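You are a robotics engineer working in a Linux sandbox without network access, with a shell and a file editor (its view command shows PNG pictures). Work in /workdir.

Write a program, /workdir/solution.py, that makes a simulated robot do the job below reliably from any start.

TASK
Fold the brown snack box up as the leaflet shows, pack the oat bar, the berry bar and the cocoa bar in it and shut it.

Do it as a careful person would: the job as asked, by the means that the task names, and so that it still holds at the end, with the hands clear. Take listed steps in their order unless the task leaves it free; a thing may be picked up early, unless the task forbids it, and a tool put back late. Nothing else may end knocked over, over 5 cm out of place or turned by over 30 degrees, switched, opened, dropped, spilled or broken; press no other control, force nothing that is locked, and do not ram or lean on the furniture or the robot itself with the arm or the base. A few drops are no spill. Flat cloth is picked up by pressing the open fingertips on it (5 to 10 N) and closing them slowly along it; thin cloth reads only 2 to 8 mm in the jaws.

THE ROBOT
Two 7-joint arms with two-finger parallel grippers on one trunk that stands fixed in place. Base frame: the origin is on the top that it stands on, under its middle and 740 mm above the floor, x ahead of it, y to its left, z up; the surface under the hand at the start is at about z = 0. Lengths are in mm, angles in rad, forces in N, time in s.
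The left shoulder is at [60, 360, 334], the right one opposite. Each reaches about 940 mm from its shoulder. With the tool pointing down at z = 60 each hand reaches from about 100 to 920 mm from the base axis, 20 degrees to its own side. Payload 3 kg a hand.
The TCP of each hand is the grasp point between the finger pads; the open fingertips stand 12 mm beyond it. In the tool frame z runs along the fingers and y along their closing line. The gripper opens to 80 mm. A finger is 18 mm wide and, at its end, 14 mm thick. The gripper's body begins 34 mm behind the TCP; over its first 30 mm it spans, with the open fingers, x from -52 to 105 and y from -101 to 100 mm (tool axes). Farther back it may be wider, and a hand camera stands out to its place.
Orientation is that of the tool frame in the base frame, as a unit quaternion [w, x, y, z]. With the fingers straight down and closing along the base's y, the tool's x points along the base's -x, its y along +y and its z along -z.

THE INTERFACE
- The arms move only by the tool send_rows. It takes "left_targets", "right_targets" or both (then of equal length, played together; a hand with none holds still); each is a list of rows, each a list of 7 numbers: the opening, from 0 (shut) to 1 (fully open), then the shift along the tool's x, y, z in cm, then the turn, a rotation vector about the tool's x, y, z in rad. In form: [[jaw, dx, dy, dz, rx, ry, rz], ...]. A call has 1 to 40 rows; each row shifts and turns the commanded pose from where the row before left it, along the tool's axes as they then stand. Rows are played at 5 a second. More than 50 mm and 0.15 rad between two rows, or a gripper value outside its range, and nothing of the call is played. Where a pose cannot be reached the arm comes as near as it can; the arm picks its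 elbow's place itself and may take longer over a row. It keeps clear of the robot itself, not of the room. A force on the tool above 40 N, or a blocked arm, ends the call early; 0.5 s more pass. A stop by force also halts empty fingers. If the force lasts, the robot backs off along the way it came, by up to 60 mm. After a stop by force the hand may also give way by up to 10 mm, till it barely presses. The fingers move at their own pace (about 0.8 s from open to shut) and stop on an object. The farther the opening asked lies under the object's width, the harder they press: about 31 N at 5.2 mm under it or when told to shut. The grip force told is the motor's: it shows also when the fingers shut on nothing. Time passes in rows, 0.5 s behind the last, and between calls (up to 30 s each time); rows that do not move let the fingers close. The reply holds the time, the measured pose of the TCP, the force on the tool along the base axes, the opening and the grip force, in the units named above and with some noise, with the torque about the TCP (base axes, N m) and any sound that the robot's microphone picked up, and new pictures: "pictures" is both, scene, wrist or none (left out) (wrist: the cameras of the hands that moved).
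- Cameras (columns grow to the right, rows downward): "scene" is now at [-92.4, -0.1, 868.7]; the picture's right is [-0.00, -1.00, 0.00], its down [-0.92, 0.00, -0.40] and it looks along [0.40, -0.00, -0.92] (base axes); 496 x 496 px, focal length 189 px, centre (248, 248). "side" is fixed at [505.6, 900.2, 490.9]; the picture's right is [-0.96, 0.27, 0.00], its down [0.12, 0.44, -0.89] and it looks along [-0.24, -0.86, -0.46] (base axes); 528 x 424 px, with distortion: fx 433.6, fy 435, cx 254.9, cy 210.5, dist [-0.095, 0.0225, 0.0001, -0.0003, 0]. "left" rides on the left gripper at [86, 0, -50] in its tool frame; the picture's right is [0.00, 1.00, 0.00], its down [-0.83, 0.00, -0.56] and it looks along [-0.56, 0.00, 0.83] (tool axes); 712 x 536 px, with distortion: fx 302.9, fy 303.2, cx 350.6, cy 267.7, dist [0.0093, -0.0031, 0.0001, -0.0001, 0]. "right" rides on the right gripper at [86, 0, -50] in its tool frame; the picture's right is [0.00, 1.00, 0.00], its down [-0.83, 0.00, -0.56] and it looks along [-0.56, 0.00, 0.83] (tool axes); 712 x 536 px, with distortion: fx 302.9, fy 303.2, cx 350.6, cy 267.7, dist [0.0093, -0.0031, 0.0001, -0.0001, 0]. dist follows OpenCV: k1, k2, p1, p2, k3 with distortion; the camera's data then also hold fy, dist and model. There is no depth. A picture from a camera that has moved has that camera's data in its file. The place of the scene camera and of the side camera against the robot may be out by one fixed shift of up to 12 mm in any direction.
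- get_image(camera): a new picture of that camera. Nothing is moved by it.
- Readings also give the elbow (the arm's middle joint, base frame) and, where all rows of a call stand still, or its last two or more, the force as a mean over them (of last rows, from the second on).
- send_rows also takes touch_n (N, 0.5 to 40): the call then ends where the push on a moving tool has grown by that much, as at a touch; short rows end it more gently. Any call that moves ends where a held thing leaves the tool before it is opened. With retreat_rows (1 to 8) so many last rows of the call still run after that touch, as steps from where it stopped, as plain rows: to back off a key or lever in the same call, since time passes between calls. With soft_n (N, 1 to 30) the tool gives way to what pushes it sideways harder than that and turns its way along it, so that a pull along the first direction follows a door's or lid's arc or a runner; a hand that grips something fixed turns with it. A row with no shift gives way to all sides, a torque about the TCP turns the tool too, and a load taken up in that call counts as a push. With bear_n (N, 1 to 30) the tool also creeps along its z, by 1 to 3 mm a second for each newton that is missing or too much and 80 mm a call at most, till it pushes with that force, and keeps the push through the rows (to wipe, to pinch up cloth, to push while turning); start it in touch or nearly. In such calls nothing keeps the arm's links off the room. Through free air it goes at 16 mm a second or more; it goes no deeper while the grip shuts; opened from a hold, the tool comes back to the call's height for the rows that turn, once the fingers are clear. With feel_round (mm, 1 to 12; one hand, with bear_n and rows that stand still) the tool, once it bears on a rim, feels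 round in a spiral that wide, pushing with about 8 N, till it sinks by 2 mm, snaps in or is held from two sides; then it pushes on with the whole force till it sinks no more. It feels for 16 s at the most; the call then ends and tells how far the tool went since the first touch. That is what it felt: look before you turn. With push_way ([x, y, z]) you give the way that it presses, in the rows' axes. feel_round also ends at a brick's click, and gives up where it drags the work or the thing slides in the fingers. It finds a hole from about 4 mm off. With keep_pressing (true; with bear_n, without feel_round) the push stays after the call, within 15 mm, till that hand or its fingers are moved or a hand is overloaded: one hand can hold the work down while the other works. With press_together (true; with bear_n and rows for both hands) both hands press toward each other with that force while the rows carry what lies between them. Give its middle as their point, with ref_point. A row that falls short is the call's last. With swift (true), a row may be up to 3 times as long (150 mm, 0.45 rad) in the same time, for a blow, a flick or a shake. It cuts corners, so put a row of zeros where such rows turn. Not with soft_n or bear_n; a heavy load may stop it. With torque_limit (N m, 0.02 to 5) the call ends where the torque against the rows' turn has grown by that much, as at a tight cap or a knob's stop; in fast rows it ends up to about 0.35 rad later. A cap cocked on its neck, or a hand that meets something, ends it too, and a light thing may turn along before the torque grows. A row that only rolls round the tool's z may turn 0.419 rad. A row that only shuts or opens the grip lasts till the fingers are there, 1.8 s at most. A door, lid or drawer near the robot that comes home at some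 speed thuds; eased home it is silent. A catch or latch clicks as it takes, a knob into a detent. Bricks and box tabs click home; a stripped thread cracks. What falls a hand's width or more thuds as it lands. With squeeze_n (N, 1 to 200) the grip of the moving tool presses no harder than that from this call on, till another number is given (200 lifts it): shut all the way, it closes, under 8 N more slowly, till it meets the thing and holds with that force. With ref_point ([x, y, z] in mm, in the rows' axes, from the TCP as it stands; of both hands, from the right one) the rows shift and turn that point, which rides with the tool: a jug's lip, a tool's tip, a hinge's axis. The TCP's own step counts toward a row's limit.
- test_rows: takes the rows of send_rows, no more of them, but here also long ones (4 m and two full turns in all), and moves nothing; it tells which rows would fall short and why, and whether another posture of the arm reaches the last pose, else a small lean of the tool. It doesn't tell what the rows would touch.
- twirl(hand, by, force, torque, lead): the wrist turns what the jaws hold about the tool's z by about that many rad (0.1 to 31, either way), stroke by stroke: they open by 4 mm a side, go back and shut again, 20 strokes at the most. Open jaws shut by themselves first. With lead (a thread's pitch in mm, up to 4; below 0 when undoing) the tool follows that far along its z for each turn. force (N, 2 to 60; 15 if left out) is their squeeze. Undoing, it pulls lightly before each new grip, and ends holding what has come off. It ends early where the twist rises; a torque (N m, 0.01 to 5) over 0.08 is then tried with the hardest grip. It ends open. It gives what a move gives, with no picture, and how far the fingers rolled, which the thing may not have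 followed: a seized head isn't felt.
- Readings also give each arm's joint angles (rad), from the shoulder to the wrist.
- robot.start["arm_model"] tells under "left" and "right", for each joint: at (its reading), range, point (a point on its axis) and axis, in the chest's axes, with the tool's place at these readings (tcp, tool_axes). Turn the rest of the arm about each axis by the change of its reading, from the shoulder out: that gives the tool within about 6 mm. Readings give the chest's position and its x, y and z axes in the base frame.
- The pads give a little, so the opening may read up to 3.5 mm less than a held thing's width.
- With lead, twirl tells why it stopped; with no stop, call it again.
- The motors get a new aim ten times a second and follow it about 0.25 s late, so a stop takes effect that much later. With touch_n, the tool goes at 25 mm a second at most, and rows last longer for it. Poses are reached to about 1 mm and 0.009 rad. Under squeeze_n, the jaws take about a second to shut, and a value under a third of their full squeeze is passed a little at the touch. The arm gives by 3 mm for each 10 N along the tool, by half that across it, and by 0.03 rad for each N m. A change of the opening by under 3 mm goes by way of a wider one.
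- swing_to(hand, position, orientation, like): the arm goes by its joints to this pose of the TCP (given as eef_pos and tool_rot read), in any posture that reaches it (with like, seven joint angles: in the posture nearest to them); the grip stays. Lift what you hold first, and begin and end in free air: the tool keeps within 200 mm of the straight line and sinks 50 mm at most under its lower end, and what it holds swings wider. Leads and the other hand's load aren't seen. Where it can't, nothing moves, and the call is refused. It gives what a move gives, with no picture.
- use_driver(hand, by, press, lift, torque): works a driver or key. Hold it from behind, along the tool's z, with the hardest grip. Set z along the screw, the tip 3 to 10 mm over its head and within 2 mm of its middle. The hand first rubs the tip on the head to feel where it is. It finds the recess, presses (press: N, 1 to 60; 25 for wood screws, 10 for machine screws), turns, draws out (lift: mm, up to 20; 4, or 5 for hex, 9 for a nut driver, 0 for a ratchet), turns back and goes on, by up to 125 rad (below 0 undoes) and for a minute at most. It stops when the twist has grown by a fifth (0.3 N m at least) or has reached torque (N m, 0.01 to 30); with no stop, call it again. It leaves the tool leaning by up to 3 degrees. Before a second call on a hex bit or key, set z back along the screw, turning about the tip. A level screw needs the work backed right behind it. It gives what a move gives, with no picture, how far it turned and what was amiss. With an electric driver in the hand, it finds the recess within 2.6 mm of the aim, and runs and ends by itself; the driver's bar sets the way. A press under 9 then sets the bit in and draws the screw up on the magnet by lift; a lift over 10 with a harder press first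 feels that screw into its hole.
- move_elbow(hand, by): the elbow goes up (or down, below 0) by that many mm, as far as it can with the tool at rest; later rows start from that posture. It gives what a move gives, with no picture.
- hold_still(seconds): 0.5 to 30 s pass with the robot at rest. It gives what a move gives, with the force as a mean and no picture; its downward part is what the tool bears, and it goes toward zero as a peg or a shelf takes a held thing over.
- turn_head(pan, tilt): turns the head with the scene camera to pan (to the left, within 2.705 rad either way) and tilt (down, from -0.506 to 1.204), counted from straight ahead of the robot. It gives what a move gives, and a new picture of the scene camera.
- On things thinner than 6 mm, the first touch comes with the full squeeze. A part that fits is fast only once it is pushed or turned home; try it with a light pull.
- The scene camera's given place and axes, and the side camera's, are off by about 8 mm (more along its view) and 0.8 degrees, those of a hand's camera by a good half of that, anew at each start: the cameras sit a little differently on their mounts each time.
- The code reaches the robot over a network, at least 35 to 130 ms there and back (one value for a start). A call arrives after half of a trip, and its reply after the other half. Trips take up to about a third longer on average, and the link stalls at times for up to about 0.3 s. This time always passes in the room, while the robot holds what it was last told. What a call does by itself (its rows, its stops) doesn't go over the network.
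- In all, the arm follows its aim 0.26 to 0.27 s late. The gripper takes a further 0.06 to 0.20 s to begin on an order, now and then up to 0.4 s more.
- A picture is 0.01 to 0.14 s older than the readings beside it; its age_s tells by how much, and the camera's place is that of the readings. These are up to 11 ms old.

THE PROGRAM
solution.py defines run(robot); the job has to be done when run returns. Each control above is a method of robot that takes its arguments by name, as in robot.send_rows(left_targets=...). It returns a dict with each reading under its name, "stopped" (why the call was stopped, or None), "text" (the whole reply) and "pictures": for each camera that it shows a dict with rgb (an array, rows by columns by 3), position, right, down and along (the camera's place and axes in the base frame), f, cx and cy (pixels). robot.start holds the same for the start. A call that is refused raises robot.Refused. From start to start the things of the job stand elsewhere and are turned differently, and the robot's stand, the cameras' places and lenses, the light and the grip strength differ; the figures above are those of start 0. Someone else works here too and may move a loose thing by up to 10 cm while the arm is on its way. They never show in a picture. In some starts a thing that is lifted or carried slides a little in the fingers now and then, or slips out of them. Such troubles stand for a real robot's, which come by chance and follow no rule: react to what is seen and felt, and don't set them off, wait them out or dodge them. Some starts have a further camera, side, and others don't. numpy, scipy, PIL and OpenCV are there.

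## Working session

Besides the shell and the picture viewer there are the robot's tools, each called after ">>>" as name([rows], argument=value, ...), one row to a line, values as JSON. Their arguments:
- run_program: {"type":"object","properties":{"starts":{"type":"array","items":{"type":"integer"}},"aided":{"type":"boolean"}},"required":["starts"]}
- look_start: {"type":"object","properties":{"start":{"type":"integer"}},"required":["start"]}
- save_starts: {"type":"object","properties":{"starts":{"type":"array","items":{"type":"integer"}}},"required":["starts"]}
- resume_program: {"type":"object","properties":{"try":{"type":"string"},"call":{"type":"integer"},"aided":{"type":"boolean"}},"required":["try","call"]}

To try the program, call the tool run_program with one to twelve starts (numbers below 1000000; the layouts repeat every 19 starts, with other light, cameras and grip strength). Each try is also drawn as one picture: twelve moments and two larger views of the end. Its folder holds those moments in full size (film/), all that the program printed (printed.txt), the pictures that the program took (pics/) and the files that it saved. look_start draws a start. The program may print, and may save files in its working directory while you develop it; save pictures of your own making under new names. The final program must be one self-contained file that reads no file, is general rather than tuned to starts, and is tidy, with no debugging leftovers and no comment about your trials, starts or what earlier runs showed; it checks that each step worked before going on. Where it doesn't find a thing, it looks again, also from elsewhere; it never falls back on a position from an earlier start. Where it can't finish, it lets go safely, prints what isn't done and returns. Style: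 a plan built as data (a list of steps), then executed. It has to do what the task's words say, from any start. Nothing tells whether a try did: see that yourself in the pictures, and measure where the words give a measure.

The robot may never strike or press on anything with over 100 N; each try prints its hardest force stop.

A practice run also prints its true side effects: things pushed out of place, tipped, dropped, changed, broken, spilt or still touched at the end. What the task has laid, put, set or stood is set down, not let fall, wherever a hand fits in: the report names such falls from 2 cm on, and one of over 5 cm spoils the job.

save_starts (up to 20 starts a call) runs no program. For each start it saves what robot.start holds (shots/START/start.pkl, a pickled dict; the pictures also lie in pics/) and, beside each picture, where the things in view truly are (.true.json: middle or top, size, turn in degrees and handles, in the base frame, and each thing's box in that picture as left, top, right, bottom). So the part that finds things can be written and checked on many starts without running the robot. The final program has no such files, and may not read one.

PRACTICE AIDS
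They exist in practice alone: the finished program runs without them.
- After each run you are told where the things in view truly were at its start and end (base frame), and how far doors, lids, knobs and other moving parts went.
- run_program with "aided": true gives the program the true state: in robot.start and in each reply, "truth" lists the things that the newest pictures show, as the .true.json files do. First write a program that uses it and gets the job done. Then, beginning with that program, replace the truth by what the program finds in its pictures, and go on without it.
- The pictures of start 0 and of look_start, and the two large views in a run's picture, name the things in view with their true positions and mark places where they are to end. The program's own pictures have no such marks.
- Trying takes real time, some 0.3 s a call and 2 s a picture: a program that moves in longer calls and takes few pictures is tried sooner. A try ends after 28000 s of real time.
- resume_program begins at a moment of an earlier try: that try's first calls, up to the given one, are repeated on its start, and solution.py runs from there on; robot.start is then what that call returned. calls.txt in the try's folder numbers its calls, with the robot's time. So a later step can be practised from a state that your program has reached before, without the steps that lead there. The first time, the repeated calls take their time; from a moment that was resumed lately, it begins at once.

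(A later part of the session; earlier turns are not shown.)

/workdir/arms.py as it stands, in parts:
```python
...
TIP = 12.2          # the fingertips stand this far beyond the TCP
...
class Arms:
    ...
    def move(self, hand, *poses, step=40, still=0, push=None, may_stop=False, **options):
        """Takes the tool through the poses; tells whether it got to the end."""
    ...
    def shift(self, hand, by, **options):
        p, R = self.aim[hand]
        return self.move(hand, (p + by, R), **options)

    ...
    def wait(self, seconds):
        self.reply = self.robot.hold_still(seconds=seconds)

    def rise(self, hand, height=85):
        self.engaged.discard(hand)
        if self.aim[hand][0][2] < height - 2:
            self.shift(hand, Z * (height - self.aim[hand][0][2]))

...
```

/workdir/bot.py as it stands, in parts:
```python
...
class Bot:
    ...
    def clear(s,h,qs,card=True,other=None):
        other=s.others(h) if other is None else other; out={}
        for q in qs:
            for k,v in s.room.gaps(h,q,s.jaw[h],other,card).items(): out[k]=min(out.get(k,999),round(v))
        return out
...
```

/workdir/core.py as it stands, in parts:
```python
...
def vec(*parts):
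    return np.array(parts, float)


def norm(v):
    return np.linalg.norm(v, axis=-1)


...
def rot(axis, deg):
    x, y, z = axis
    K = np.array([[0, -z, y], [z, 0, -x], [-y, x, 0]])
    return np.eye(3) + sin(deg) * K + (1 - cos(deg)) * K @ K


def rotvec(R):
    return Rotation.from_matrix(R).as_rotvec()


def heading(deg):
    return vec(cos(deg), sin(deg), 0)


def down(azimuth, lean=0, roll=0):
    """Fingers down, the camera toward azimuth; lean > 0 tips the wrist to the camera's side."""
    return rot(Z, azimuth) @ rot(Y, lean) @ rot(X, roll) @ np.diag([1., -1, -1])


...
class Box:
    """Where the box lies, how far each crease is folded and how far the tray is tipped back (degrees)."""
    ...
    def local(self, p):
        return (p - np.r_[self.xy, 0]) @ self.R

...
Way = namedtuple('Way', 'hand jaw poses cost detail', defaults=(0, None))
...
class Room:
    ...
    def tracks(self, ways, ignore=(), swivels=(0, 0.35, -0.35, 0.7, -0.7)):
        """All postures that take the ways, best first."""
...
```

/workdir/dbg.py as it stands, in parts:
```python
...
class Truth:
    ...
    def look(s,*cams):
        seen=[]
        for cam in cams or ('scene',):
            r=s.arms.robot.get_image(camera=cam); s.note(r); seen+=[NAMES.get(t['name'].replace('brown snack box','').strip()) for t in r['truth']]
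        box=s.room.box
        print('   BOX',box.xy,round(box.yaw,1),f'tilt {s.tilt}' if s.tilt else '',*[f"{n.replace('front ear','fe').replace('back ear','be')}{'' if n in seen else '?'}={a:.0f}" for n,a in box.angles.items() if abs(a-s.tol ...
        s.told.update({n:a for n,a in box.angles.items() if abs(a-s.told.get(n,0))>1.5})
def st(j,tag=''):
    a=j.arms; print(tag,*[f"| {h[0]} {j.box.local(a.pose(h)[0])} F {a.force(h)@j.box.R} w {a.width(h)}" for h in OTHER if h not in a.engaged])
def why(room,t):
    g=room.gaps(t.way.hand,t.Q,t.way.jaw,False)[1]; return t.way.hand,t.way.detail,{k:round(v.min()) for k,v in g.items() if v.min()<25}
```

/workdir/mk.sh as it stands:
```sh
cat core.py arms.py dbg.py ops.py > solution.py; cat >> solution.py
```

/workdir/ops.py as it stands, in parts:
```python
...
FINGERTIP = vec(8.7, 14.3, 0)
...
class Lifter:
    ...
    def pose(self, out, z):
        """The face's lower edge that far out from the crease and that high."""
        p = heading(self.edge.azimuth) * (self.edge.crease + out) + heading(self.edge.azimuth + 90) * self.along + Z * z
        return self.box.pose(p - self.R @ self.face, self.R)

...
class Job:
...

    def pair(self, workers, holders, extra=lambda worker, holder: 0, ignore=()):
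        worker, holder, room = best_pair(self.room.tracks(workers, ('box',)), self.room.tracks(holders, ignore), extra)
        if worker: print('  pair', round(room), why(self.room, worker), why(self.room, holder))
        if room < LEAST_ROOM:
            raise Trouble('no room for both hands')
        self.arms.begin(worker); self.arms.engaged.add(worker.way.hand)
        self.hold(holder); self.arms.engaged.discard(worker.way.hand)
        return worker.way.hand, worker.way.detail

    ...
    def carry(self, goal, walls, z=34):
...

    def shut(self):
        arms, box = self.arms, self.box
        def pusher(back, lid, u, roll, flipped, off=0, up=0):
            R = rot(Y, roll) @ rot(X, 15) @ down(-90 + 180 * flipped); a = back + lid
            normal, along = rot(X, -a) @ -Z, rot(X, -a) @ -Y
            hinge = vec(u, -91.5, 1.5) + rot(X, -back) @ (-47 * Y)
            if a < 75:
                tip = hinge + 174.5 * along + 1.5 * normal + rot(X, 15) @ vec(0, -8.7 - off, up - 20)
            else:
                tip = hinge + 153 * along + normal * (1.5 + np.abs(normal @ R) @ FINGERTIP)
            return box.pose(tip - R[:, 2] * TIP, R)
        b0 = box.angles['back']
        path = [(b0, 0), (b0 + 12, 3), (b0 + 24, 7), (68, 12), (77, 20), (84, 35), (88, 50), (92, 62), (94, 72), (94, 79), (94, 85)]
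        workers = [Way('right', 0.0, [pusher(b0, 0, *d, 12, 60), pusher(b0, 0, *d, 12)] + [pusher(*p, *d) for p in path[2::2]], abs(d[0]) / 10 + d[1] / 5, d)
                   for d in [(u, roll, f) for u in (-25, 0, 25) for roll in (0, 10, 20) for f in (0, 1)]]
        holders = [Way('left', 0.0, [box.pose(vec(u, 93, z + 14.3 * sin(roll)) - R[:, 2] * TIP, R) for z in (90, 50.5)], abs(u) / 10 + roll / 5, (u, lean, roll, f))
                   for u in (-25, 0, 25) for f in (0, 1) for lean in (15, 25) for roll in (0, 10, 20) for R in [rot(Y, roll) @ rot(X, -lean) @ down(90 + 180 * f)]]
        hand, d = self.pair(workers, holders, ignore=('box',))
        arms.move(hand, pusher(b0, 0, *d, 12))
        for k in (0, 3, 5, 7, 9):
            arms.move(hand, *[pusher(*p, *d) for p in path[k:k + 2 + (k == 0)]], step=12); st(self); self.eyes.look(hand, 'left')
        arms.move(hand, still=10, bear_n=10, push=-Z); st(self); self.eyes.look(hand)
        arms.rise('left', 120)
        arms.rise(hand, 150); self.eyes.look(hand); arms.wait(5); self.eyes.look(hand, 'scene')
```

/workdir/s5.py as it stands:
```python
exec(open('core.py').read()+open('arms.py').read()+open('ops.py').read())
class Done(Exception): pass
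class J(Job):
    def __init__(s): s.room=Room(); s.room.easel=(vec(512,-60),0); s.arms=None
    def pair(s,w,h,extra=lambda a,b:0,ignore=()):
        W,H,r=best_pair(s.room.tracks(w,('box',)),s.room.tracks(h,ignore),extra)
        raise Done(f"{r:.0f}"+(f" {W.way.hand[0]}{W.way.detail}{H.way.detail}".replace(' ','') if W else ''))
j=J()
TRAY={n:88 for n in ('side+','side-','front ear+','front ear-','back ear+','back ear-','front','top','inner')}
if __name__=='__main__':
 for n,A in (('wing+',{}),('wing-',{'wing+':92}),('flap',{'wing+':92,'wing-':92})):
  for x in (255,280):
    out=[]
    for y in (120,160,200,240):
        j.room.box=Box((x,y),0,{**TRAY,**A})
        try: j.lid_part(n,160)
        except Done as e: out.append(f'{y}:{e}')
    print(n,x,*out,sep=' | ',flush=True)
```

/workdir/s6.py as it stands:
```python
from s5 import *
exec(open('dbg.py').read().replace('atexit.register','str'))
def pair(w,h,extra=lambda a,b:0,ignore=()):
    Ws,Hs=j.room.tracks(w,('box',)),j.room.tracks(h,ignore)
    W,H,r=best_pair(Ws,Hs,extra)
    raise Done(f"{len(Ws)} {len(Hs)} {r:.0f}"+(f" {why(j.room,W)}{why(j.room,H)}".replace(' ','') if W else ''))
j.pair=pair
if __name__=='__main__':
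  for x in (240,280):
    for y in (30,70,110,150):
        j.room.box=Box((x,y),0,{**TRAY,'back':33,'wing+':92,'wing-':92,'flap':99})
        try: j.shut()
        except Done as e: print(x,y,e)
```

View /workdir/pics/m.png

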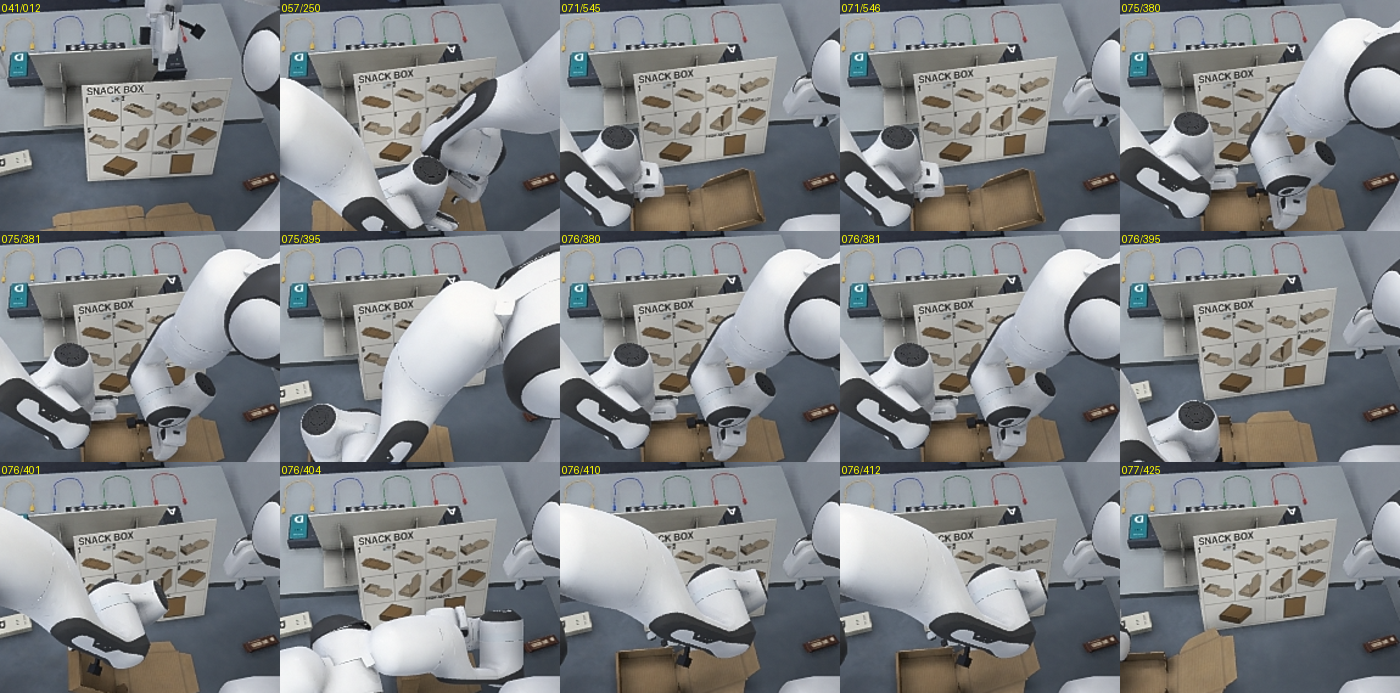

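```bash
cd /workdir; python3 - <<'E'
s=open('ops.py').read()
i=s.index("    def shut(self")
s=s[:i]+'''    def pusher(self, back, lid, reach, u, roll, off=0, up=0):
        """The shut fingers behind the lid: at its far edge while it is low, then that far from its crease."""
        a = back + lid
        R = rot(Y, roll) @ rot(X, np.interp(a, (120, 145), (15, 25))) @ down(-90)
        normal, along = rot(X, -a) @ -Z, rot(X, -a) @ -Y
        hinge = vec(u, -91.5, 1.5) + rot(X, -back) @ (-47 * Y)
        if a < 75:
            tip = hinge + 174.5 * along + 1.5 * normal + rot(X, 15) @ vec(0, -8.7 - off, up - 20)
        else:
            tip = hinge + reach * along + normal * (1.5 + np.abs(normal @ R) @ FINGERTIP)
        return self.box.pose(tip - R[:, 2] * TIP, R)

    def tucker(self, v, z, u, lean=0):
        """The shut fingers before the flap; v and z are those of the lower edge that faces it."""
        R = down(90, lean)
        return self.box.pose(vec(u, v, z) - R @ vec(-8.7, 0, TIP), R)

    def shut_ways(self):
        box, b0 = self.box, self.box.angles['back']
        self.path = path = [(b0, 0, 0), (b0 + 12, 3, 0), (b0 + 24, 7, 0), (68, 12, 153), (77, 20, 153), (84, 35, 145), (88, 45, 100), (90, 52, 55), (90, 60, 52), (90, 68, 50)]
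        workers = [Way('right', 0.0, [self.pusher(*path[0], *d, 12, 60), self.pusher(*path[0], *d, 12)] + [self.pusher(*p, *d) for p in path[3::2]], abs(d[0]) / 10 + d[1] / 5, d)
                   for d in [(u, roll) for u in (-25, 0, 25) for roll in (0, 10, 20)]]
        holders = [Way('left', 0.0, [self.tucker(v, z, u, lean) for v, z in ((89, 90), (89, 50.5))], abs(u) / 10, (u, lean))
                   for u in (-25, 0, 25) for lean in (15, 25)]
        return workers, holders

    def shut(self):
        arms = self.arms
        hand, d = self.pair(*self.shut_ways(), ignore=('box',)); path = self.path
        arms.move(hand, self.pusher(*path[0], *d, 12))
        for part in (path[:4], path[4:6], path[6:8]):
            arms.move(hand, *[self.pusher(*p, *d) for p in part], step=12); st(self); self.eyes.look(hand, 'left')
        arms.shift('left', 8 * Z); arms.engaged.clear()
        arms.move('left', self.tucker(135, 74, 0)); st(self); self.eyes.look(hand, 'left')
        arms.move(hand, *[self.pusher(*p, *d) for p in path[8:]], step=6); st(self); self.eyes.look(hand, 'left')

    def tuck(self, d=(0, 0)):
        arms = self.arms
        arms.move('left', self.tucker(116, 74, 0))
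        for part in (((102, 74), (95, 66.5)), ((86, 61),), ((79, 57), (77, 53))):
            arms.move('left', *[self.tucker(v, z, 0) for v, z in part], step=5); st(self); self.eyes.look('left', 'right')
        arms.move('right', self.pusher(90, 80, 50, *d), step=3); st(self); self.eyes.look('left', 'right')
        arms.move('left', self.tucker(95, 56, 0), self.tucker(95, 100, 0), self.tucker(62, 100, 0), step=15); st(self); self.eyes.look('left', 'right')
        arms.move('left', self.tucker(62, 75, 0), self.tucker(64, 50, 0), step=5); st(self); self.eyes.look('left', 'right')
        arms.rise('right', 120); arms.move('left', still=8, bear_n=6); st(self); self.eyes.look('left', 'right'); arms.wait(5)
        arms.rise('left', 120); self.eyes.look('left', 'right'); arms.wait(20); self.eyes.look('left', 'right', 'scene')
'''
open('ops.py','w').write(s)
E
sh mk.sh </dev/null; cat > s8.py <<'E'
from s6 import *
for x in (250,285,310):
  for y in (0,40,80,120):
    j.room.box=Box((x,y),0,{**TRAY,'back':29,'wing+':90,'wing-':90,'flap':58})
    try: pair(*j.shut_ways(),ignore=('box',))
    except Done as e: print(x,y,e, [why(j.room,t) for t in j.room.tracks([Way('left',0.,[j.tucker(135,74,0),j.tucker(62,50,0)])],('box',))[:1]])
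E
python3 s8.py
```

```text
250 0 2 17 4('right',(25,20),{'joints':4,'box':-9})('left',(0,25),{}) []
250 40 2 13 6('right',(25,20),{'joints':6,'box':-9})('left',(0,25),{'joints':12}) []
250 80 4 5 3('right',(25,20),{'joints':3,'box':-9})('left',(25,25),{'joints':4}) []
250 120 5 0 -999 []
285 0 9 21 24('right',(25,20),{'joints':24,'box':-9})('left',(0,25),{}) [('left', None, {'joints': 9})]
285 40 10 20 23('right',(25,20),{'joints':23,'box':-9})('left',(0,25),{'joints':24}) []
285 80 12 12 18('right',(25,20),{'joints':24,'box':-9})('left',(25,25),{'joints':18}) []
285 120 16 5 7('right',(0,20),{'joints':16,'box':-9})('left',(25,25),{'joints':7}) []
310 0 17 24 24('right',(0,20),{'joints':24,'box':-9})('left',(0,25),{}) [('left', None, {'joints': 21})]
310 40 18 24 26('right',(0,20),{'box':-9})('left',(0,25),{}) [('left', None, {'joints': 6})]
310 80 20 20 30('right',(0,20),{'box':-9})('left',(25,25),{}) []
310 120 25 11 19('right',(0,20),{'box':-9})('left',(25,25),{'joints':19}) []
```

```bash
cd /workdir; sh mk.sh <<'E'
def run(robot):
    j=Job(robot); a=j.arms
    j.room.box=Box(angles={'side-':88,'front ear-':90,'front ear+':90,'back ear-':85})
    j.eyes.look('scene','left','right')
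    j.carry(Box((308,-5),0),(1,-1))
    j.shut()
E
```

```text
(no output)
```

>>> resume_program(try="runs/077_start8", call=500, aided=true)

```text
start 8: the program crashed; ended at 812 s after 30 calls; force stops 1, the hardest at 42 N; side effects: sb box roll is still touched; sb box lid is still touched; picture: runs/078_start8/film.png
truly, at the start (base frame, mm): brown snack box middle [180.0, -29.0, 2.0], turned -177.0 degrees; oat bar middle [523.0, 417.0, 10.0], turned -24.0 degrees; brown snack box inside top [180.0, -30.0, 3.0], turned -177.0 degrees; berry bar middle [302.0, 453.0, 10.0], turned 119.0 degrees; cocoa bar middle [376.0, -563.0, 10.0], turned -75.0 degrees; battery pack middle [500.0, 270.0, 13.0], turned -168.0 degrees; leaflet middle [415.0, -79.0, 133.0], turned -89.0 degrees; charging chart middle [761.0, -50.0, 133.0], turned 90.0 degrees; brown snack box left back ear middle [297.0, -137.0, 2.0], turned to 0.0 degrees (shut 90.0, open 0.0); brown snack box left lid wing middle [294.0, -251.0, 2.0], turned to 0.0 degrees (shut 90.0, open 0.0); brown snack box left side middle [290.0, -22.0, 2.0], turned to 0.0 degrees (shut 90.0, open 0.0); brown snack box left front ear middle [283.0, 95.0, 2.0], turned to -0.0 degrees (shut 90.0, open 0.0)
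truly, at the end (base frame, mm): brown snack box middle [309.0, 0.0, 2.0], turned -178.0 degrees; oat bar middle [523.0, 417.0, 10.0], turned -24.0 degrees; berry bar middle [302.0, 453.0, 10.0], turned 119.0 degrees; cocoa bar middle [376.0, -563.0, 10.0], turned -75.0 degrees; brown snack box wall top middle [306.0, 88.0, 49.0], turned to 84.8 degrees (shut 90.0, open 0.0); brown snack box front wall middle [306.0, 92.0, 25.0], turned to 89.6 degrees (shut 90.0, open 0.0); brown snack box inner wall middle [306.0, 84.0, 26.0], turned to 94.3 degrees (shut 90.0, open 0.0); brown snack box lid middle [311.0, -42.0, 117.0], turned to 42.8 degrees (shut 90.0, open 0.0); brown snack box left lid wing middle [393.0, -23.0, 108.0], turned to 89.1 degrees (shut 90.0, open 0.0); brown snack box lid flap middle [309.0, 9.0, 204.0], turned to -42.0 degrees (shut 90.0, open 0.0); brown snack box right lid wing middle [228.0, -29.0, 108.0], turned to 90.1 degrees (shut 90.0, open 0.0); brown snack box left side middle [396.0, 3.0, 25.0], turned to 90.5 degrees (shut 90.0, open 0.0); brown snack box right side middle [223.0, -3.0, 25.0], turned to 90.4 degrees (shut 90.0, open 0.0); brown snack box back wall middle [313.0, -94.0, 25.0], turned to 85.2 degrees (shut 90.0, open 0.0); brown snack box left back ear middle [372.0, -87.0, 25.0], turned to 89.3 degrees (shut 90.0, open 0.0); brown snack box right back ear middle [253.0, -91.0, 25.0], turned to 89.3 degrees (shut 90.0, open 0.0)
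truly, parts that move: brown snack box left back ear turns from 90 (shut) to 0 (open) degrees: 0 at the start, 0 to 90.1 on the way, 89.3 at the end; brown snack box left lid wing turns from 90 (shut) to 0 (open) degrees: 0 at the start, 0 to 156.2 on the way, 89.1 at the end; brown snack box left side turns from 90 (shut) to 0 (open) degrees: 0 at the start, 0 to 90.5 on the way, 90.5 at the end; brown snack box left front ear turns from 90 (shut) to 0 (open) degrees: -0 at the start, -0 to 90 on the way, 89.9 at the end; brown snack box back wall turns from 90 (shut) to 0 (open) degrees: 37.7 at the start, 29.4 to 90.6 on the way, 85.2 at the end; brown snack box lid turns from 90 (shut) to 0 (open) degrees: -0.4 at the start, -2.1 to 43 on the way, 42.8 at the end; brown snack box wall top turns from 90 (shut) to 0 (open) degrees: 84.6 at the start, 84.6 to 84.8 on the way, 84.8 at the end; brown snack box right back ear turns from 90 (shut) to 0 (open) degrees: 84.7 at the start, 84.4 to 89.3 on the way, 89.3 at the end
   BOX [302.  200.9] 2.6  side+=90 side-=89 fe+?=90 fe-?=90 be+=86 be-=84 top=85 back=30 lid=-2 flap=58 wing+=88 wing-=90
  carry ('right', (-89, -50, -90), {'box': -14})
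   BOX [305.8  -3.2] 0.0  front=89 inner=94
  pair 33 ('right', (25, 20), {'box': -3}) ('left', (0, 25), {})
   swing off [-0.1, -0.0, 0.1, 0.0, -0.0, 0.0, -0.0]
 | r [  29.3 -148.7  205.8] F [ 1.4 -0.3 -0.9] w 0.1
   BOX [306.  -3.] 0.0 tilt 1 be+=88 back=74 lid=3 flap=20
 | r [ 30.4 -37.8 190.8] F [ 4.  -1.4  0.3] w 0.1
   BOX [306.2  -3.2] 0.0  be+=90 back=90 lid=26 flap=-44
   > stopped in row 7 (right hand): the force on the tool passed its limit at 42 N (the readings are from after the stop); th
Traceback (most recent call last):
  File "solution.py", line 949, in run
    j.shut()
    ~~~~~~^^
  File "solution.py", line 929, in shut
    arms.move(hand, *[self.pusher(*p, *d) for p in part], step=12); st(self); self.eyes.look(hand, 'left')
    ~~~~~~~~~^^^^^^^^^^^^^^^^^^^^^^^^^^^^^^^^^^^^^^^^^^^^^^^^^^^^^
  File "solution.py", line 431, in move
    raise Trouble(f'the {hand} hand was stopped: {stopped}')
<run_path>.Trouble: the right hand was stopped: stopped in row 7 (right hand): the force on the tool passed its limit at 42 N (the readings are from after the stop); the commanded pose is now the measured one
real 283 {'get_image': [9, 10.8], 'swing_to': [5, 9.6], 'send_rows': [16, 28.2]}
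```

```bash
cd /workdir; python3 - <<'E'
s=open('ops.py').read()
i=s.index("    def pusher(self"); k=s.index("    def tucker(self")
s=s[:i]+'''    def pusher(self, back, lid, reach, u, roll, lean, off=0, up=0):
        """The shut fingers behind the lid: at its far edge while it is low, then that far from its crease."""
        a = back + lid
        R = rot(Y, roll) @ rot(X, np.interp(a, (60, 120), (45, lean))) @ down(-90)
        normal, along = rot(X, -a) @ -Z, rot(X, -a) @ -Y
        hinge = vec(u, -91.5, 1.5) + rot(X, -back) @ (-47 * Y)
        if a < 45:
            tip = hinge + 174.5 * along + 1.5 * normal + rot(X, 45) @ vec(0, -8.7, -12) + vec(0, -off, up)
        else:
            tip = hinge + reach * along + normal * 1.5 + R @ vec(8.7 * np.clip(normal @ R[:, 0] * 5, -1, 1), 0, 0) + normal * 14.3 * abs(normal @ R[:, 1])
        return self.box.pose(tip - R[:, 2] * TIP, R)

'''+s[k:]
s=s.replace("[(b0, 0, 0), (b0 + 12, 3, 0), (b0 + 24, 7, 0), (68, 12, 153), (77, 20, 153), (84, 35, 145), (88, 45, 100), (90, 52, 55), (90, 60, 52), (90, 68, 50)]","[(b0, 0, 162), (b0 + 12, 2, 162), (b0 + 24, 4, 162), (68, 8, 160), (80, 16, 155), (88, 30, 140), (90, 43, 100), (90, 52, 55), (90, 60, 52), (90, 68, 50)]")
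s=s.replace("for d in [(u, roll) for u in (-25, 0, 25) for roll in (0, 10, 20)]]","for d in [(u, roll, lean) for u in (-25, 0, 25) for roll in (0, 10, 20) for lean in (25, 35)]]")
s=s.replace("*d, 12, 60), self.pusher(*path[0], *d, 12)]","*d, 45, 30), self.pusher(*path[0], *d, 15)]").replace("arms.move(hand, self.pusher(*path[0], *d, 12))","arms.move(hand, self.pusher(*path[0], *d, 15))").replace("abs(d[0]) / 10 + d[1] / 5, d)","abs(d[0]) / 4 + d[1] / 2, d)")
open('ops.py','w').write(s)
E
sh mk.sh <<'E'
def run(robot):
    j=Job(robot); a=j.arms
    j.room.box=Box(angles={'side-':88,'front ear-':90,'front ear+':90,'back ear-':85})
    j.eyes.look('scene','left','right')
    j.shut()
E
python3 s8.py; head -20 runs/078_start8/calls.txt | tail -3; grep -n "" runs/078_start8/calls.txt | sed -n 501,520p
```

```text
250 0 0 17 -999 []
250 40 8 13 11('right',(25,20,25),{'joints':11,'box':23})('left',(0,25),{'joints':12}) []
250 80 6 5 3('right',(25,20,25),{'joints':3,'box':24})('left',(25,25),{'joints':4}) []
250 120 8 0 -999 []
285 0 0 21 -999 [('left', None, {'joints': 9})]
285 40 34 20 28('right',(25,20,25),{'box':23})('left',(25,25),{}) []
285 80 24 12 18('right',(25,20,25),{'joints':25,'box':23})('left',(25,25),{'joints':18}) []
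285 120 28 5 7('right',(0,20,25),{'joints':10,'box':24})('left',(25,25),{'joints':7}) []
310 0 0 24 -999 [('left', None, {'joints': 21})]
310 40 54 24 28('right',(0,20,25),{'box':23})('left',(0,25),{}) [('left', None, {'joints': 6})]
310 80 48 20 25('right',(0,20,25),{'joints':25,'box':23})('left',(25,25),{}) []
310 120 52 11 19('right',(0,20,25),{'joints':25,'box':24})('left',(25,25),{'joints':19}) []
18 29.1 s send_rows
19 29.1 s get_image
20 29.2 s get_image
501:501 770.7 s get_image
502:502 770.7 s get_image
503:503 770.8 s get_image
504:504 774.1 s swing_to
505:505 775.3 s send_rows
506:506 778.2 s swing_to
507:507 779.2 s send_rows
508:508 780.4 s send_rows
509:509 784.6 s send_rows
510:510 785.8 s send_rows
511:511 786.8 s send_rows
512:512 786.8 s get_image
513:513 786.9 s get_image
514:514 788.3 s send_rows
515:515 791.2 s swing_to
516:516 792.3 s swing_to
517:517 793.6 s send_rows
518:518 797.5 s swing_to
519:519 798.4 s send_rows
520:520 800.2 s send_rows
```

```bash
cd /workdir; sed -i 's/\*d, 45, 30), self.pusher(\*path\[0\], \*d, 15)\]/*d, 25, 75), self.pusher(*path[0], *d, 25)]/; s/arms.move(hand, self.pusher(\*path\[0\], \*d, 15))/arms.move(hand, self.pusher(*path[0], *d, 25))/' ops.py; sh mk.sh </dev/null;  cat > s8.py <<'E'
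from s6 import *
for x in (290,310):
  for y in (0,15,30,45):
    j.room.box=Box((x,y),0,{**TRAY,'back':29,'wing+':90,'wing-':90,'flap':58})
    try: pair(*j.shut_ways(),ignore=('box',))
    except Done as e: print(x,y,e, [why(j.room,t) for u in (0,25) for t in j.room.tracks([Way('left',0.,[j.tucker(120,74,u),j.tucker(62,50,u)])],('box',))[:1]])
E
python3 s8.py
```

```text
290 0 33 23 20('right',(0,20,25),{'joints':21,'wall':20})('left',(0,25),{}) [('left', None, {'joints': 18}), ('left', None, {})]
290 15 30 21 29('right',(25,20,25),{})('left',(0,25),{}) [('left', None, {'joints': 12}), ('left', None, {'joints': 23})]
290 30 24 22 29('right',(25,20,25),{})('left',(0,25),{}) [('left', None, {'joints': 5}), ('left', None, {'joints': 17})]
290 45 23 20 29('right',(25,20,25),{})('left',(25,25),{}) [('left', None, {'joints': 3}), ('left', None, {'joints': 12})]
310 0 45 24 20('right',(0,20,25),{'wall':20})('left',(0,25),{}) [('left', None, {}), ('left', None, {})]
310 15 44 23 31('right',(0,20,25),{})('left',(0,25),{}) [('left', None, {'joints': 21}), ('left', None, {})]
310 30 42 24 28('right',(0,20,25),{})('left',(0,25),{}) [('left', None, {'joints': 15}), ('left', None, {})]
310 45 42 24 27('right',(0,20,25),{})('left',(0,25),{}) [('left', None, {'joints': 9}), ('left', None, {'joints': 21})]
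```

```bash
cd /workdir; sh mk.sh <<'E'
def run(robot):
    j=Job(robot); a=j.arms
    j.room.box=Box(angles={'side-':88,'front ear-':90,'front ear+':90,'back ear-':85})
    j.eyes.look('scene','left','right')
    j.shut()
    print(a.aim['right'][1]); 
    R=j.box.R.T@a.aim['right'][1]; p=j.box.local(a.aim['right'][0])
    d=min([(u, roll, lean) for u in (-25, 0, 25) for roll in (0, 10, 20) for lean in (25, 35)],key=lambda d: norm(j.pusher(90,68,50,*d)[0]-a.aim['right'][0])+100*norm(rotvec(j.pusher(90,68,50,*d)[1].T@a.aim['right'][1])))
    print(d); j.tuck(d)
E
```

```text
(no output)
```

>>> resume_program(try="runs/078_start8", call=513, aided=true)

```text
start 8: the program crashed; ended at 816 s after 23 calls; force stops 1, the hardest at 40 N; side effects: sb box roll is still touched; sb box lid is still touched; picture: runs/079_start8/film.png
truly, at the start (base frame, mm): brown snack box middle [180.0, -29.0, 2.0], turned -177.0 degrees; oat bar middle [523.0, 417.0, 10.0], turned -24.0 degrees; brown snack box inside top [180.0, -30.0, 3.0], turned -177.0 degrees; berry bar middle [302.0, 453.0, 10.0], turned 119.0 degrees; cocoa bar middle [376.0, -563.0, 10.0], turned -75.0 degrees; battery pack middle [500.0, 270.0, 13.0], turned -168.0 degrees; leaflet middle [415.0, -79.0, 133.0], turned -89.0 degrees; charging chart middle [761.0, -50.0, 133.0], turned 90.0 degrees; brown snack box left back ear middle [297.0, -137.0, 2.0], turned to 0.0 degrees (shut 90.0, open 0.0); brown snack box left lid wing middle [294.0, -251.0, 2.0], turned to 0.0 degrees (shut 90.0, open 0.0); brown snack box left side middle [290.0, -22.0, 2.0], turned to 0.0 degrees (shut 90.0, open 0.0); brown snack box left front ear middle [283.0, 95.0, 2.0], turned to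 -0.0 degrees (shut 90.0, open 0.0)
truly, at the end (base frame, mm): brown snack box middle [306.0, 0.0, 2.0], turned -180.0 degrees; oat bar middle [523.0, 417.0, 10.0], turned -24.0 degrees; berry bar middle [302.0, 453.0, 10.0], turned 119.0 degrees; cocoa bar middle [376.0, -563.0, 10.0], turned -75.0 degrees; brown snack box wall top middle [306.0, 88.0, 49.0], turned to 85.9 degrees (shut 90.0, open 0.0); brown snack box front wall middle [306.0, 92.0, 25.0], turned to 89.4 degrees (shut 90.0, open 0.0); brown snack box inner wall middle [306.0, 84.0, 26.0], turned to 93.2 degrees (shut 90.0, open 0.0); brown snack box lid middle [307.0, -27.0, 106.0], turned to 47.9 degrees (shut 90.0, open 0.0); brown snack box back wall middle [307.0, -92.0, 25.0], turned to 90.5 degrees (shut 90.0, open 0.0); brown snack box left back ear middle [367.0, -88.0, 25.0], turned to 90.0 degrees (shut 90.0, open 0.0); brown snack box right back ear middle [247.0, -89.0, 25.0], turned to 90.0 degrees (shut 90.0, open 0.0); brown snack box left lid wing middle [389.0, -12.0, 94.0], turned to 87.5 degrees (shut 90.0, open 0.0); brown snack box right lid wing middle [224.0, -13.0, 94.0], turned to 90.0 degrees (shut 90.0, open 0.0); brown snack box lid flap middle [306.0, 56.0, 158.0], turned to 57.9 degrees (shut 90.0, open 0.0); brown snack box left side middle [393.0, 0.0, 25.0], turned to 89.6 degrees (shut 90.0, open 0.0); brown snack box right side middle [220.0, -1.0, 25.0], turned to 89.6 degrees (shut 90.0, open 0.0)
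truly, parts that move: brown snack box left back ear turns from 90 (shut) to 0 (open) degrees: 0 at the start, 0 to 90 on the way, 90 at the end; brown snack box left lid wing turns from 90 (shut) to 0 (open) degrees: 0 at the start, 0 to 87.5 on the way, 87.5 at the end; brown snack box left side turns from 90 (shut) to 0 (open) degrees: 0 at the start, 0 to 89.7 on the way, 89.6 at the end; brown snack box left front ear turns from 90 (shut) to 0 (open) degrees: -0 at the start, -0 to 89.9 on the way, 89.9 at the end; brown snack box lid turns from 90 (shut) to 0 (open) degrees: -1.8 at the start, -1.8 to 50.9 on the way, 47.9 at the end; brown snack box lid flap turns from 90 (shut) to 0 (open) degrees: 57.9 at the start, 57.9 to 57.9 on the way, 57.9 at the end; brown snack box right lid wing turns from 90 (shut) to 0 (open) degrees: 90.1 at the start, 90 to 90.1 on the way, 90 at the end; brown snack box back wall turns from 90 (shut) to 0 (open) degrees: 29.8 at the start, 29.8 to 90.5 on the way, 90.5 at the end
   BOX [305.8  -3.2] 0.0  side+=90 side-=90 fe+?=90 fe-=90 be+=86 be-=84 front=89 top=85 inner=94 back=30 lid=-2 wing+=88 wing-=90
  pair 18 ('right', (0, 20, 25), {'joints': 23, 'wall': 18, 'box': 19}) ('left', (0, 25), {})
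   swing off [-0.1, -0.0, 0.09, 0.0, -0.0, 0.0, 0.0]
 | r [  -0.8 -163.8  203.5] F [ 0.  -0.8 -0.2] w 0.1
   BOX [306.  -3.] 0.0 tilt 1 be-=88 back=71 lid=4 flap=58
 | r [  3.  -44.1 180.1] F [-0.1 -1.  -0.4] w 0.1
   BOX [306.8  -3. ] 0.0  be+=90 back=90 lid=27
 | r [  3.1 -65.4  92.9] F [-0.2  0.4  2.9] w 0.1
   BOX [306.9  -3. ] 0.0  be-=90 lid=51
   > stopped in row 1 (left hand): the force on the tool passed its limit at 40 N (the readings are from after the stop); the
Traceback (most recent call last):
  File "solution.py", line 948, in run
    j.shut()
    ~~~~~~^^
  File "solution.py", line 930, in shut
    arms.shift('left', 8 * Z); arms.engaged.clear()
    ~~~~~~~~~~^^^^^^^^^^^^^^^
  File "solution.py", line 436, in shift
    return self.move(hand, (p + by, R), **options)
           ~~~~~~~~~^^^^^^^^^^^^^^^^^^^^^^^^^^^^^^
  File "solution.py", line 431, in move
    raise Trouble(f'the {hand} hand was stopped: {stopped}')
<run_path>.Trouble: the left hand was stopped: stopped in row 1 (left hand): the force on the tool passed its limit at 40 N (the readings are from after the stop); the commanded pose is now the measured one
real 56 {'get_image': [9, 12.4], 'send_rows': [11, 22.8], 'swing_to': [3, 5.9]}
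```

```bash
cd /workdir; grep -n "" runs/079_start8/calls.txt | sed -n '514,540p' | tr '\n' ';'; sed -i "s/arms.shift('left', 8 \* Z); arms.engaged.clear()/arms.shift('left', -25 * arms.aim['left'][1][:, 2]); arms.engaged.clear()/; s/def pair(self, workers, holders, extra=lambda worker, holder: 0, ignore=()):/def pair(self, workers, holders, extra=lambda worker, holder: 0, ignore=(), force=25):/; s/self.hold(holder); self.arms.engaged/self.hold(holder, force=force); self.arms.engaged/; s/self.pair(\*self.shut_ways(), ignore=('box',))/self.pair(*self.shut_ways(), ignore=('box',), force=12)/" ops.py; sed -i 's/l\[:120\]/l[:200]/' dbg.py; sh mk.sh <<'E'
def run(robot):
    j=Job(robot); a=j.arms
    j.room.box=Box(angles={'side-':88,'front ear-':90,'front ear+':90,'back ear-':85})
    j.eyes.look('scene','left','right')
    j.shut()
    j.tuck((0,20,25))
E
```

```text
514:514 787.0 s get_image;515:515 787.1 s get_image;516:516 787.2 s get_image;517:517 788.7 s send_rows;518:518 790.4 s swing_to;519:519 793.3 s swing_to;520:520 794.6 s send_rows;521:521 798.5 s swing_to;522:522 799.4 s send_rows;523:523 801.1 s send_rows;524:524 801.9 s send_rows;525:525 803.3 s send_rows;526:526 804.3 s send_rows;527:527 808.5 s send_rows;528:528 808.5 s get_image;529:529 808.6 s get_image;530:530 811.6 s send_rows;531:531 811.7 s get_image;532:532 811.8 s get_image;533:533 814.2 s send_rows;534:534 814.2 s get_image;535:535 814.3 s get_image;536:536 815.1 s send_rows;
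```

>>> resume_program(try="runs/078_start8", call=513, aided=true)

```text
start 8: the program ran to its end; ended at 862 s after 60 calls; force stops 0; side effects: sb box lid is still touched; sb box flap is still touched; picture: runs/080_start8/film.png
truly, at the start (base frame, mm): brown snack box middle [180.0, -29.0, 2.0], turned -177.0 degrees; oat bar middle [523.0, 417.0, 10.0], turned -24.0 degrees; brown snack box inside top [180.0, -30.0, 3.0], turned -177.0 degrees; berry bar middle [302.0, 453.0, 10.0], turned 119.0 degrees; cocoa bar middle [376.0, -563.0, 10.0], turned -75.0 degrees; battery pack middle [500.0, 270.0, 13.0], turned -168.0 degrees; leaflet middle [415.0, -79.0, 133.0], turned -89.0 degrees; charging chart middle [761.0, -50.0, 133.0], turned 90.0 degrees; brown snack box left back ear middle [297.0, -137.0, 2.0], turned to 0.0 degrees (shut 90.0, open 0.0); brown snack box left lid wing middle [294.0, -251.0, 2.0], turned to 0.0 degrees (shut 90.0, open 0.0); brown snack box left side middle [290.0, -22.0, 2.0], turned to 0.0 degrees (shut 90.0, open 0.0); brown snack box left front ear middle [283.0, 95.0, 2.0], turned to -0.0 degrees (shut 90.0, open 0.0)
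truly, at the end (base frame, mm): brown snack box middle [310.0, -7.0, 2.0], turned -178.0 degrees; oat bar middle [523.0, 417.0, 10.0], turned -24.0 degrees; berry bar middle [302.0, 453.0, 10.0], turned 119.0 degrees; cocoa bar middle [376.0, -563.0, 10.0], turned -75.0 degrees; brown snack box lid flap middle [307.0, 80.0, 105.0], turned to 24.5 degrees (shut 90.0, open 0.0); brown snack box lid middle [311.0, -21.0, 77.0], turned to 75.2 degrees (shut 90.0, open 0.0); brown snack box wall top middle [307.0, 82.0, 49.0], turned to 84.6 degrees (shut 90.0, open 0.0); brown snack box inner wall middle [307.0, 78.0, 26.0], turned to 94.5 degrees (shut 90.0, open 0.0); brown snack box front wall middle [307.0, 85.0, 25.0], turned to 89.4 degrees (shut 90.0, open 0.0); brown snack box left lid wing middle [393.0, -9.0, 61.0], turned to 87.7 degrees (shut 90.0, open 0.0); brown snack box right lid wing middle [228.0, -15.0, 61.0], turned to 88.5 degrees (shut 90.0, open 0.0); brown snack box back wall middle [314.0, -100.0, 25.0], turned to 85.2 degrees (shut 90.0, open 0.0); brown snack box left back ear middle [374.0, -93.0, 25.0], turned to 89.2 degrees (shut 90.0, open 0.0); brown snack box right back ear middle [253.0, -97.0, 25.0], turned to 89.2 degrees (shut 90.0, open 0.0); brown snack box left side middle [397.0, -4.0, 25.0], turned to 89.5 degrees (shut 90.0, open 0.0); brown snack box right side middle [224.0, -10.0, 25.0], turned to 89.6 degrees (shut 90.0, open 0.0)
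truly, parts that move: brown snack box left back ear turns from 90 (shut) to 0 (open) degrees: 0 at the start, 0 to 90.2 on the way, 89.2 at the end; brown snack box left lid wing turns from 90 (shut) to 0 (open) degrees: 0 at the start, 0 to 87.7 on the way, 87.7 at the end; brown snack box left side turns from 90 (shut) to 0 (open) degrees: 0 at the start, 0 to 89.7 on the way, 89.5 at the end; brown snack box left front ear turns from 90 (shut) to 0 (open) degrees: -0 at the start, -0 to 90.1 on the way, 90.1 at the end; brown snack box right back ear turns from 90 (shut) to 0 (open) degrees: 84.4 at the start, 84.4 to 90.1 on the way, 89.2 at the end; brown snack box right side turns from 90 (shut) to 0 (open) degrees: 89.7 at the start, 89.6 to 89.7 on the way, 89.6 at the end; brown snack box back wall turns from 90 (shut) to 0 (open) degrees: 30.1 at the start, 30.1 to 90.6 on the way, 85.2 at the end; brown snack box right lid wing turns from 90 (shut) to 0 (open) degrees: 90 at the start, 88.5 to 90 on the way, 88.5 at the end
   BOX [305.8  -3.2] 0.0  side+=90 side-=90 fe+?=90 fe-=90 be+=86 be-=84 front=89 top=85 inner=94 back=30 lid=-2 wing-=90
  pair 18 ('right', (0, 20, 25), {'joints': 23, 'wall': 18, 'box': 19}) ('left', (0, 25), {})
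   swing off [-0.09, -0.0, 0.09, 0.0, -0.01, -0.0, 0.0]
 | r [   0.6 -163.2  203.5] F [ 0.2  0.  -0.5] w 0.0
   BOX [306.8  -0.8] 0.0  be-=88 back=71 lid=4 flap=57 wing+=88
 | r [  3.3 -44.9 180.4] F [-0.3  0.6  0.9] w 0.0
   BOX [306.8  -1. ] 0.0  be+=90 back=90 lid=26
 | r [  2.8 -65.9  93.5] F [-1.2 -0.2  2.8] w 0.0
   BOX [306.9  -1. ] 0.0  be-=90 lid=50
 | l [  1.  145.   87.4] F [0.3 0.8 0.6] w 0.0 | r [  2.7 -65.7  93.5] F [ 1.3 -0.5  1.3] w 0.0
   BOX [306.9   0. ] 0.0 
 | l [  1.  143.8  87.3] F [-0.6  0.2  0.1] w 0.0 | r [  4.7 -52.4  84. ] F [-1.3  1.3  3. ] w 0.0
   BOX [308.4   8.6] 0.3  lid=62
 | l [ -0.6 105.1  79.9] F [-0.4  3.   1.7] w 0.0 | r [  3.5 -62.1  83.4] F [ 0.1 -1.3  0.9] w 0.0
   BOX [308.4   8.4] 0.3  back=87 lid=67
 | l [-0.6 98.  74.7] F [ 0.5 12.3  3.7] w 0.0 | r [  4. -64.  84.] F [ 0.7 -8.3  4.6] w 0.0
   BOX [308.9   2.7] 0.7  back=84 lid=71 flap=58
 | l [-0.9 91.8 66.8] F [-2.1 16.2  5.4] w 0.0 | r [  4.  -59.7  84.7] F [  0.7 -13.4   5.7] w 0.0
   BOX [308.9  -0.9] 1.0 tilt 15 floor?=15 back=87 lid=86
 | l [-0.3 95.6 63.2] F [ 2.  13.6 -6.7] w 0.0 | r [  5.8 -47.1  81.8] F [ -7.6 -15.6  21.2] w 0.0
   BOX [311.   -2.1] 2.0 tilt 8 floor?=8 back=91 lid=78 flap=76
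 | l [  0.   71.5 112. ] F [ 0.4 -0.3 -0.6] w 0.0 | r [  3.  -41.7  76.5] F [0.4 0.2 0.6] w 0.0
   BOX [310.4  -5.2] 2.1  floor?=0 back=89 lid=82 flap=60
 | l [ 0.6 71.8 66.5] F [ 0.5 -1.7  8.8] w 0.0 | r [  3.5 -38.6  76.2] F [-0.5  0.7 -1.1] w 0.0
   BOX [310.4  -7. ] 2.1  lid=90 flap=7
 | l [ 0.5 73.8 66.4] F [-1.3 -1.1  7.6] w 0.0 | r [  3.2 -36.8 119.7] F [-0.3 -0.4 -0.4] w 0.0
   BOX [310.4  -6.8] 2.1 
   BOX [310.4  -6.6] 2.3  back=85 lid=75 flap=24
   BOX [310.4  -6.8] 2.1 
real 142 {'get_image': [32, 43.6], 'send_rows': [23, 55.5], 'swing_to': [3, 6.6], 'hold_still': [2, 36.0]}
```

```bash
cd /workdir; python3 - <<'E'
s=open('ops.py').read()
s=s.replace("tip = hinge + reach * along + normal * 1.5 + R @ vec(8.7 * np.clip(normal @ R[:, 0] * 5, -1, 1), 0, 0) + normal * 14.3 * abs(normal @ R[:, 1])","tip = hinge + reach * along + normal * (1.5 + np.abs(normal @ R) @ FINGERTIP)")
s=s.replace("[(b0, 0, 162), (b0 + 12, 2, 162), (b0 + 24, 4, 162), (68, 8, 160), (80, 16, 155), (88, 30, 140), (90, 43, 100), (90, 52, 55), (90, 60, 52), (90, 68, 50)]","[(b0, 0, 162), (b0 + 12, 2, 162), (b0 + 24, 4, 161), (68, 8, 157), (80, 16, 150), (88, 30, 135), (90, 43, 100), (90, 52, 72), (90, 59, 72), (90, 66, 72)]")
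i=s.index("        arms.move('left', self.tucker(135, 74, 0))")
s=s[:i]+'''        arms.move('left', self.tucker(135, 90, 0, 25)); st(self); self.eyes.look(hand, 'left')
        arms.move(hand, *[self.pusher(*p, *d) for p in path[8:]], step=6); st(self); self.eyes.look(hand, 'left')
        return d

    def on_flap(self, lid, flap, off=0, reach=22):
        a = 90 - lid
        p = vec(-91.5, 48.5, 0) + 173 * heading(a) + reach * heading(a - flap) + (1.5 + off) * heading(a - flap + 90)
        return self.tucker(p[0], p[1], 0, 25)

    def tuck(self, d):
        arms = self.arms
        def show(): st(self); self.eyes.look('left', 'right')
        l, f = self.box.angles['lid'] + self.box.angles['back'] - 90, self.box.angles['flap']
        arms.move('left', self.on_flap(l, f, 25, 50), self.on_flap(l, f, 10))
        for part in (np.linspace(f, 80, 4), np.linspace(80, 102, 4)):
            arms.move('left', *[self.on_flap(l, a) for a in part], step=5); show()
        arms.move('left', *[self.on_flap(a, 103) for a in np.linspace(l, 80, 5)[1:]], step=5); show()
        arms.move('right', self.pusher(90, 80, 72, *d), step=3); show()
        arms.shift('left', self.box.R @ vec(0, 15, 6), step=8); show()
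        arms.move('right', self.pusher(90, 86, 72, *d), self.pusher(90, 91, 72, *d), step=3); show()
        arms.rise('left', 120); arms.wait(5)
        arms.rise('right', 120); show(); arms.wait(20); self.eyes.look('left', 'right', 'scene')
'''
open('ops.py','w').write(s)
E
sh mk.sh <<'E'
def run(robot):
    j=Job(robot); a=j.arms
    j.room.box=Box(angles={'side-':88,'front ear-':90,'front ear+':90,'back ear-':85})
    j.eyes.look('scene','left','right')
    j.tuck(j.shut())
E
```

```text
(no output)
```

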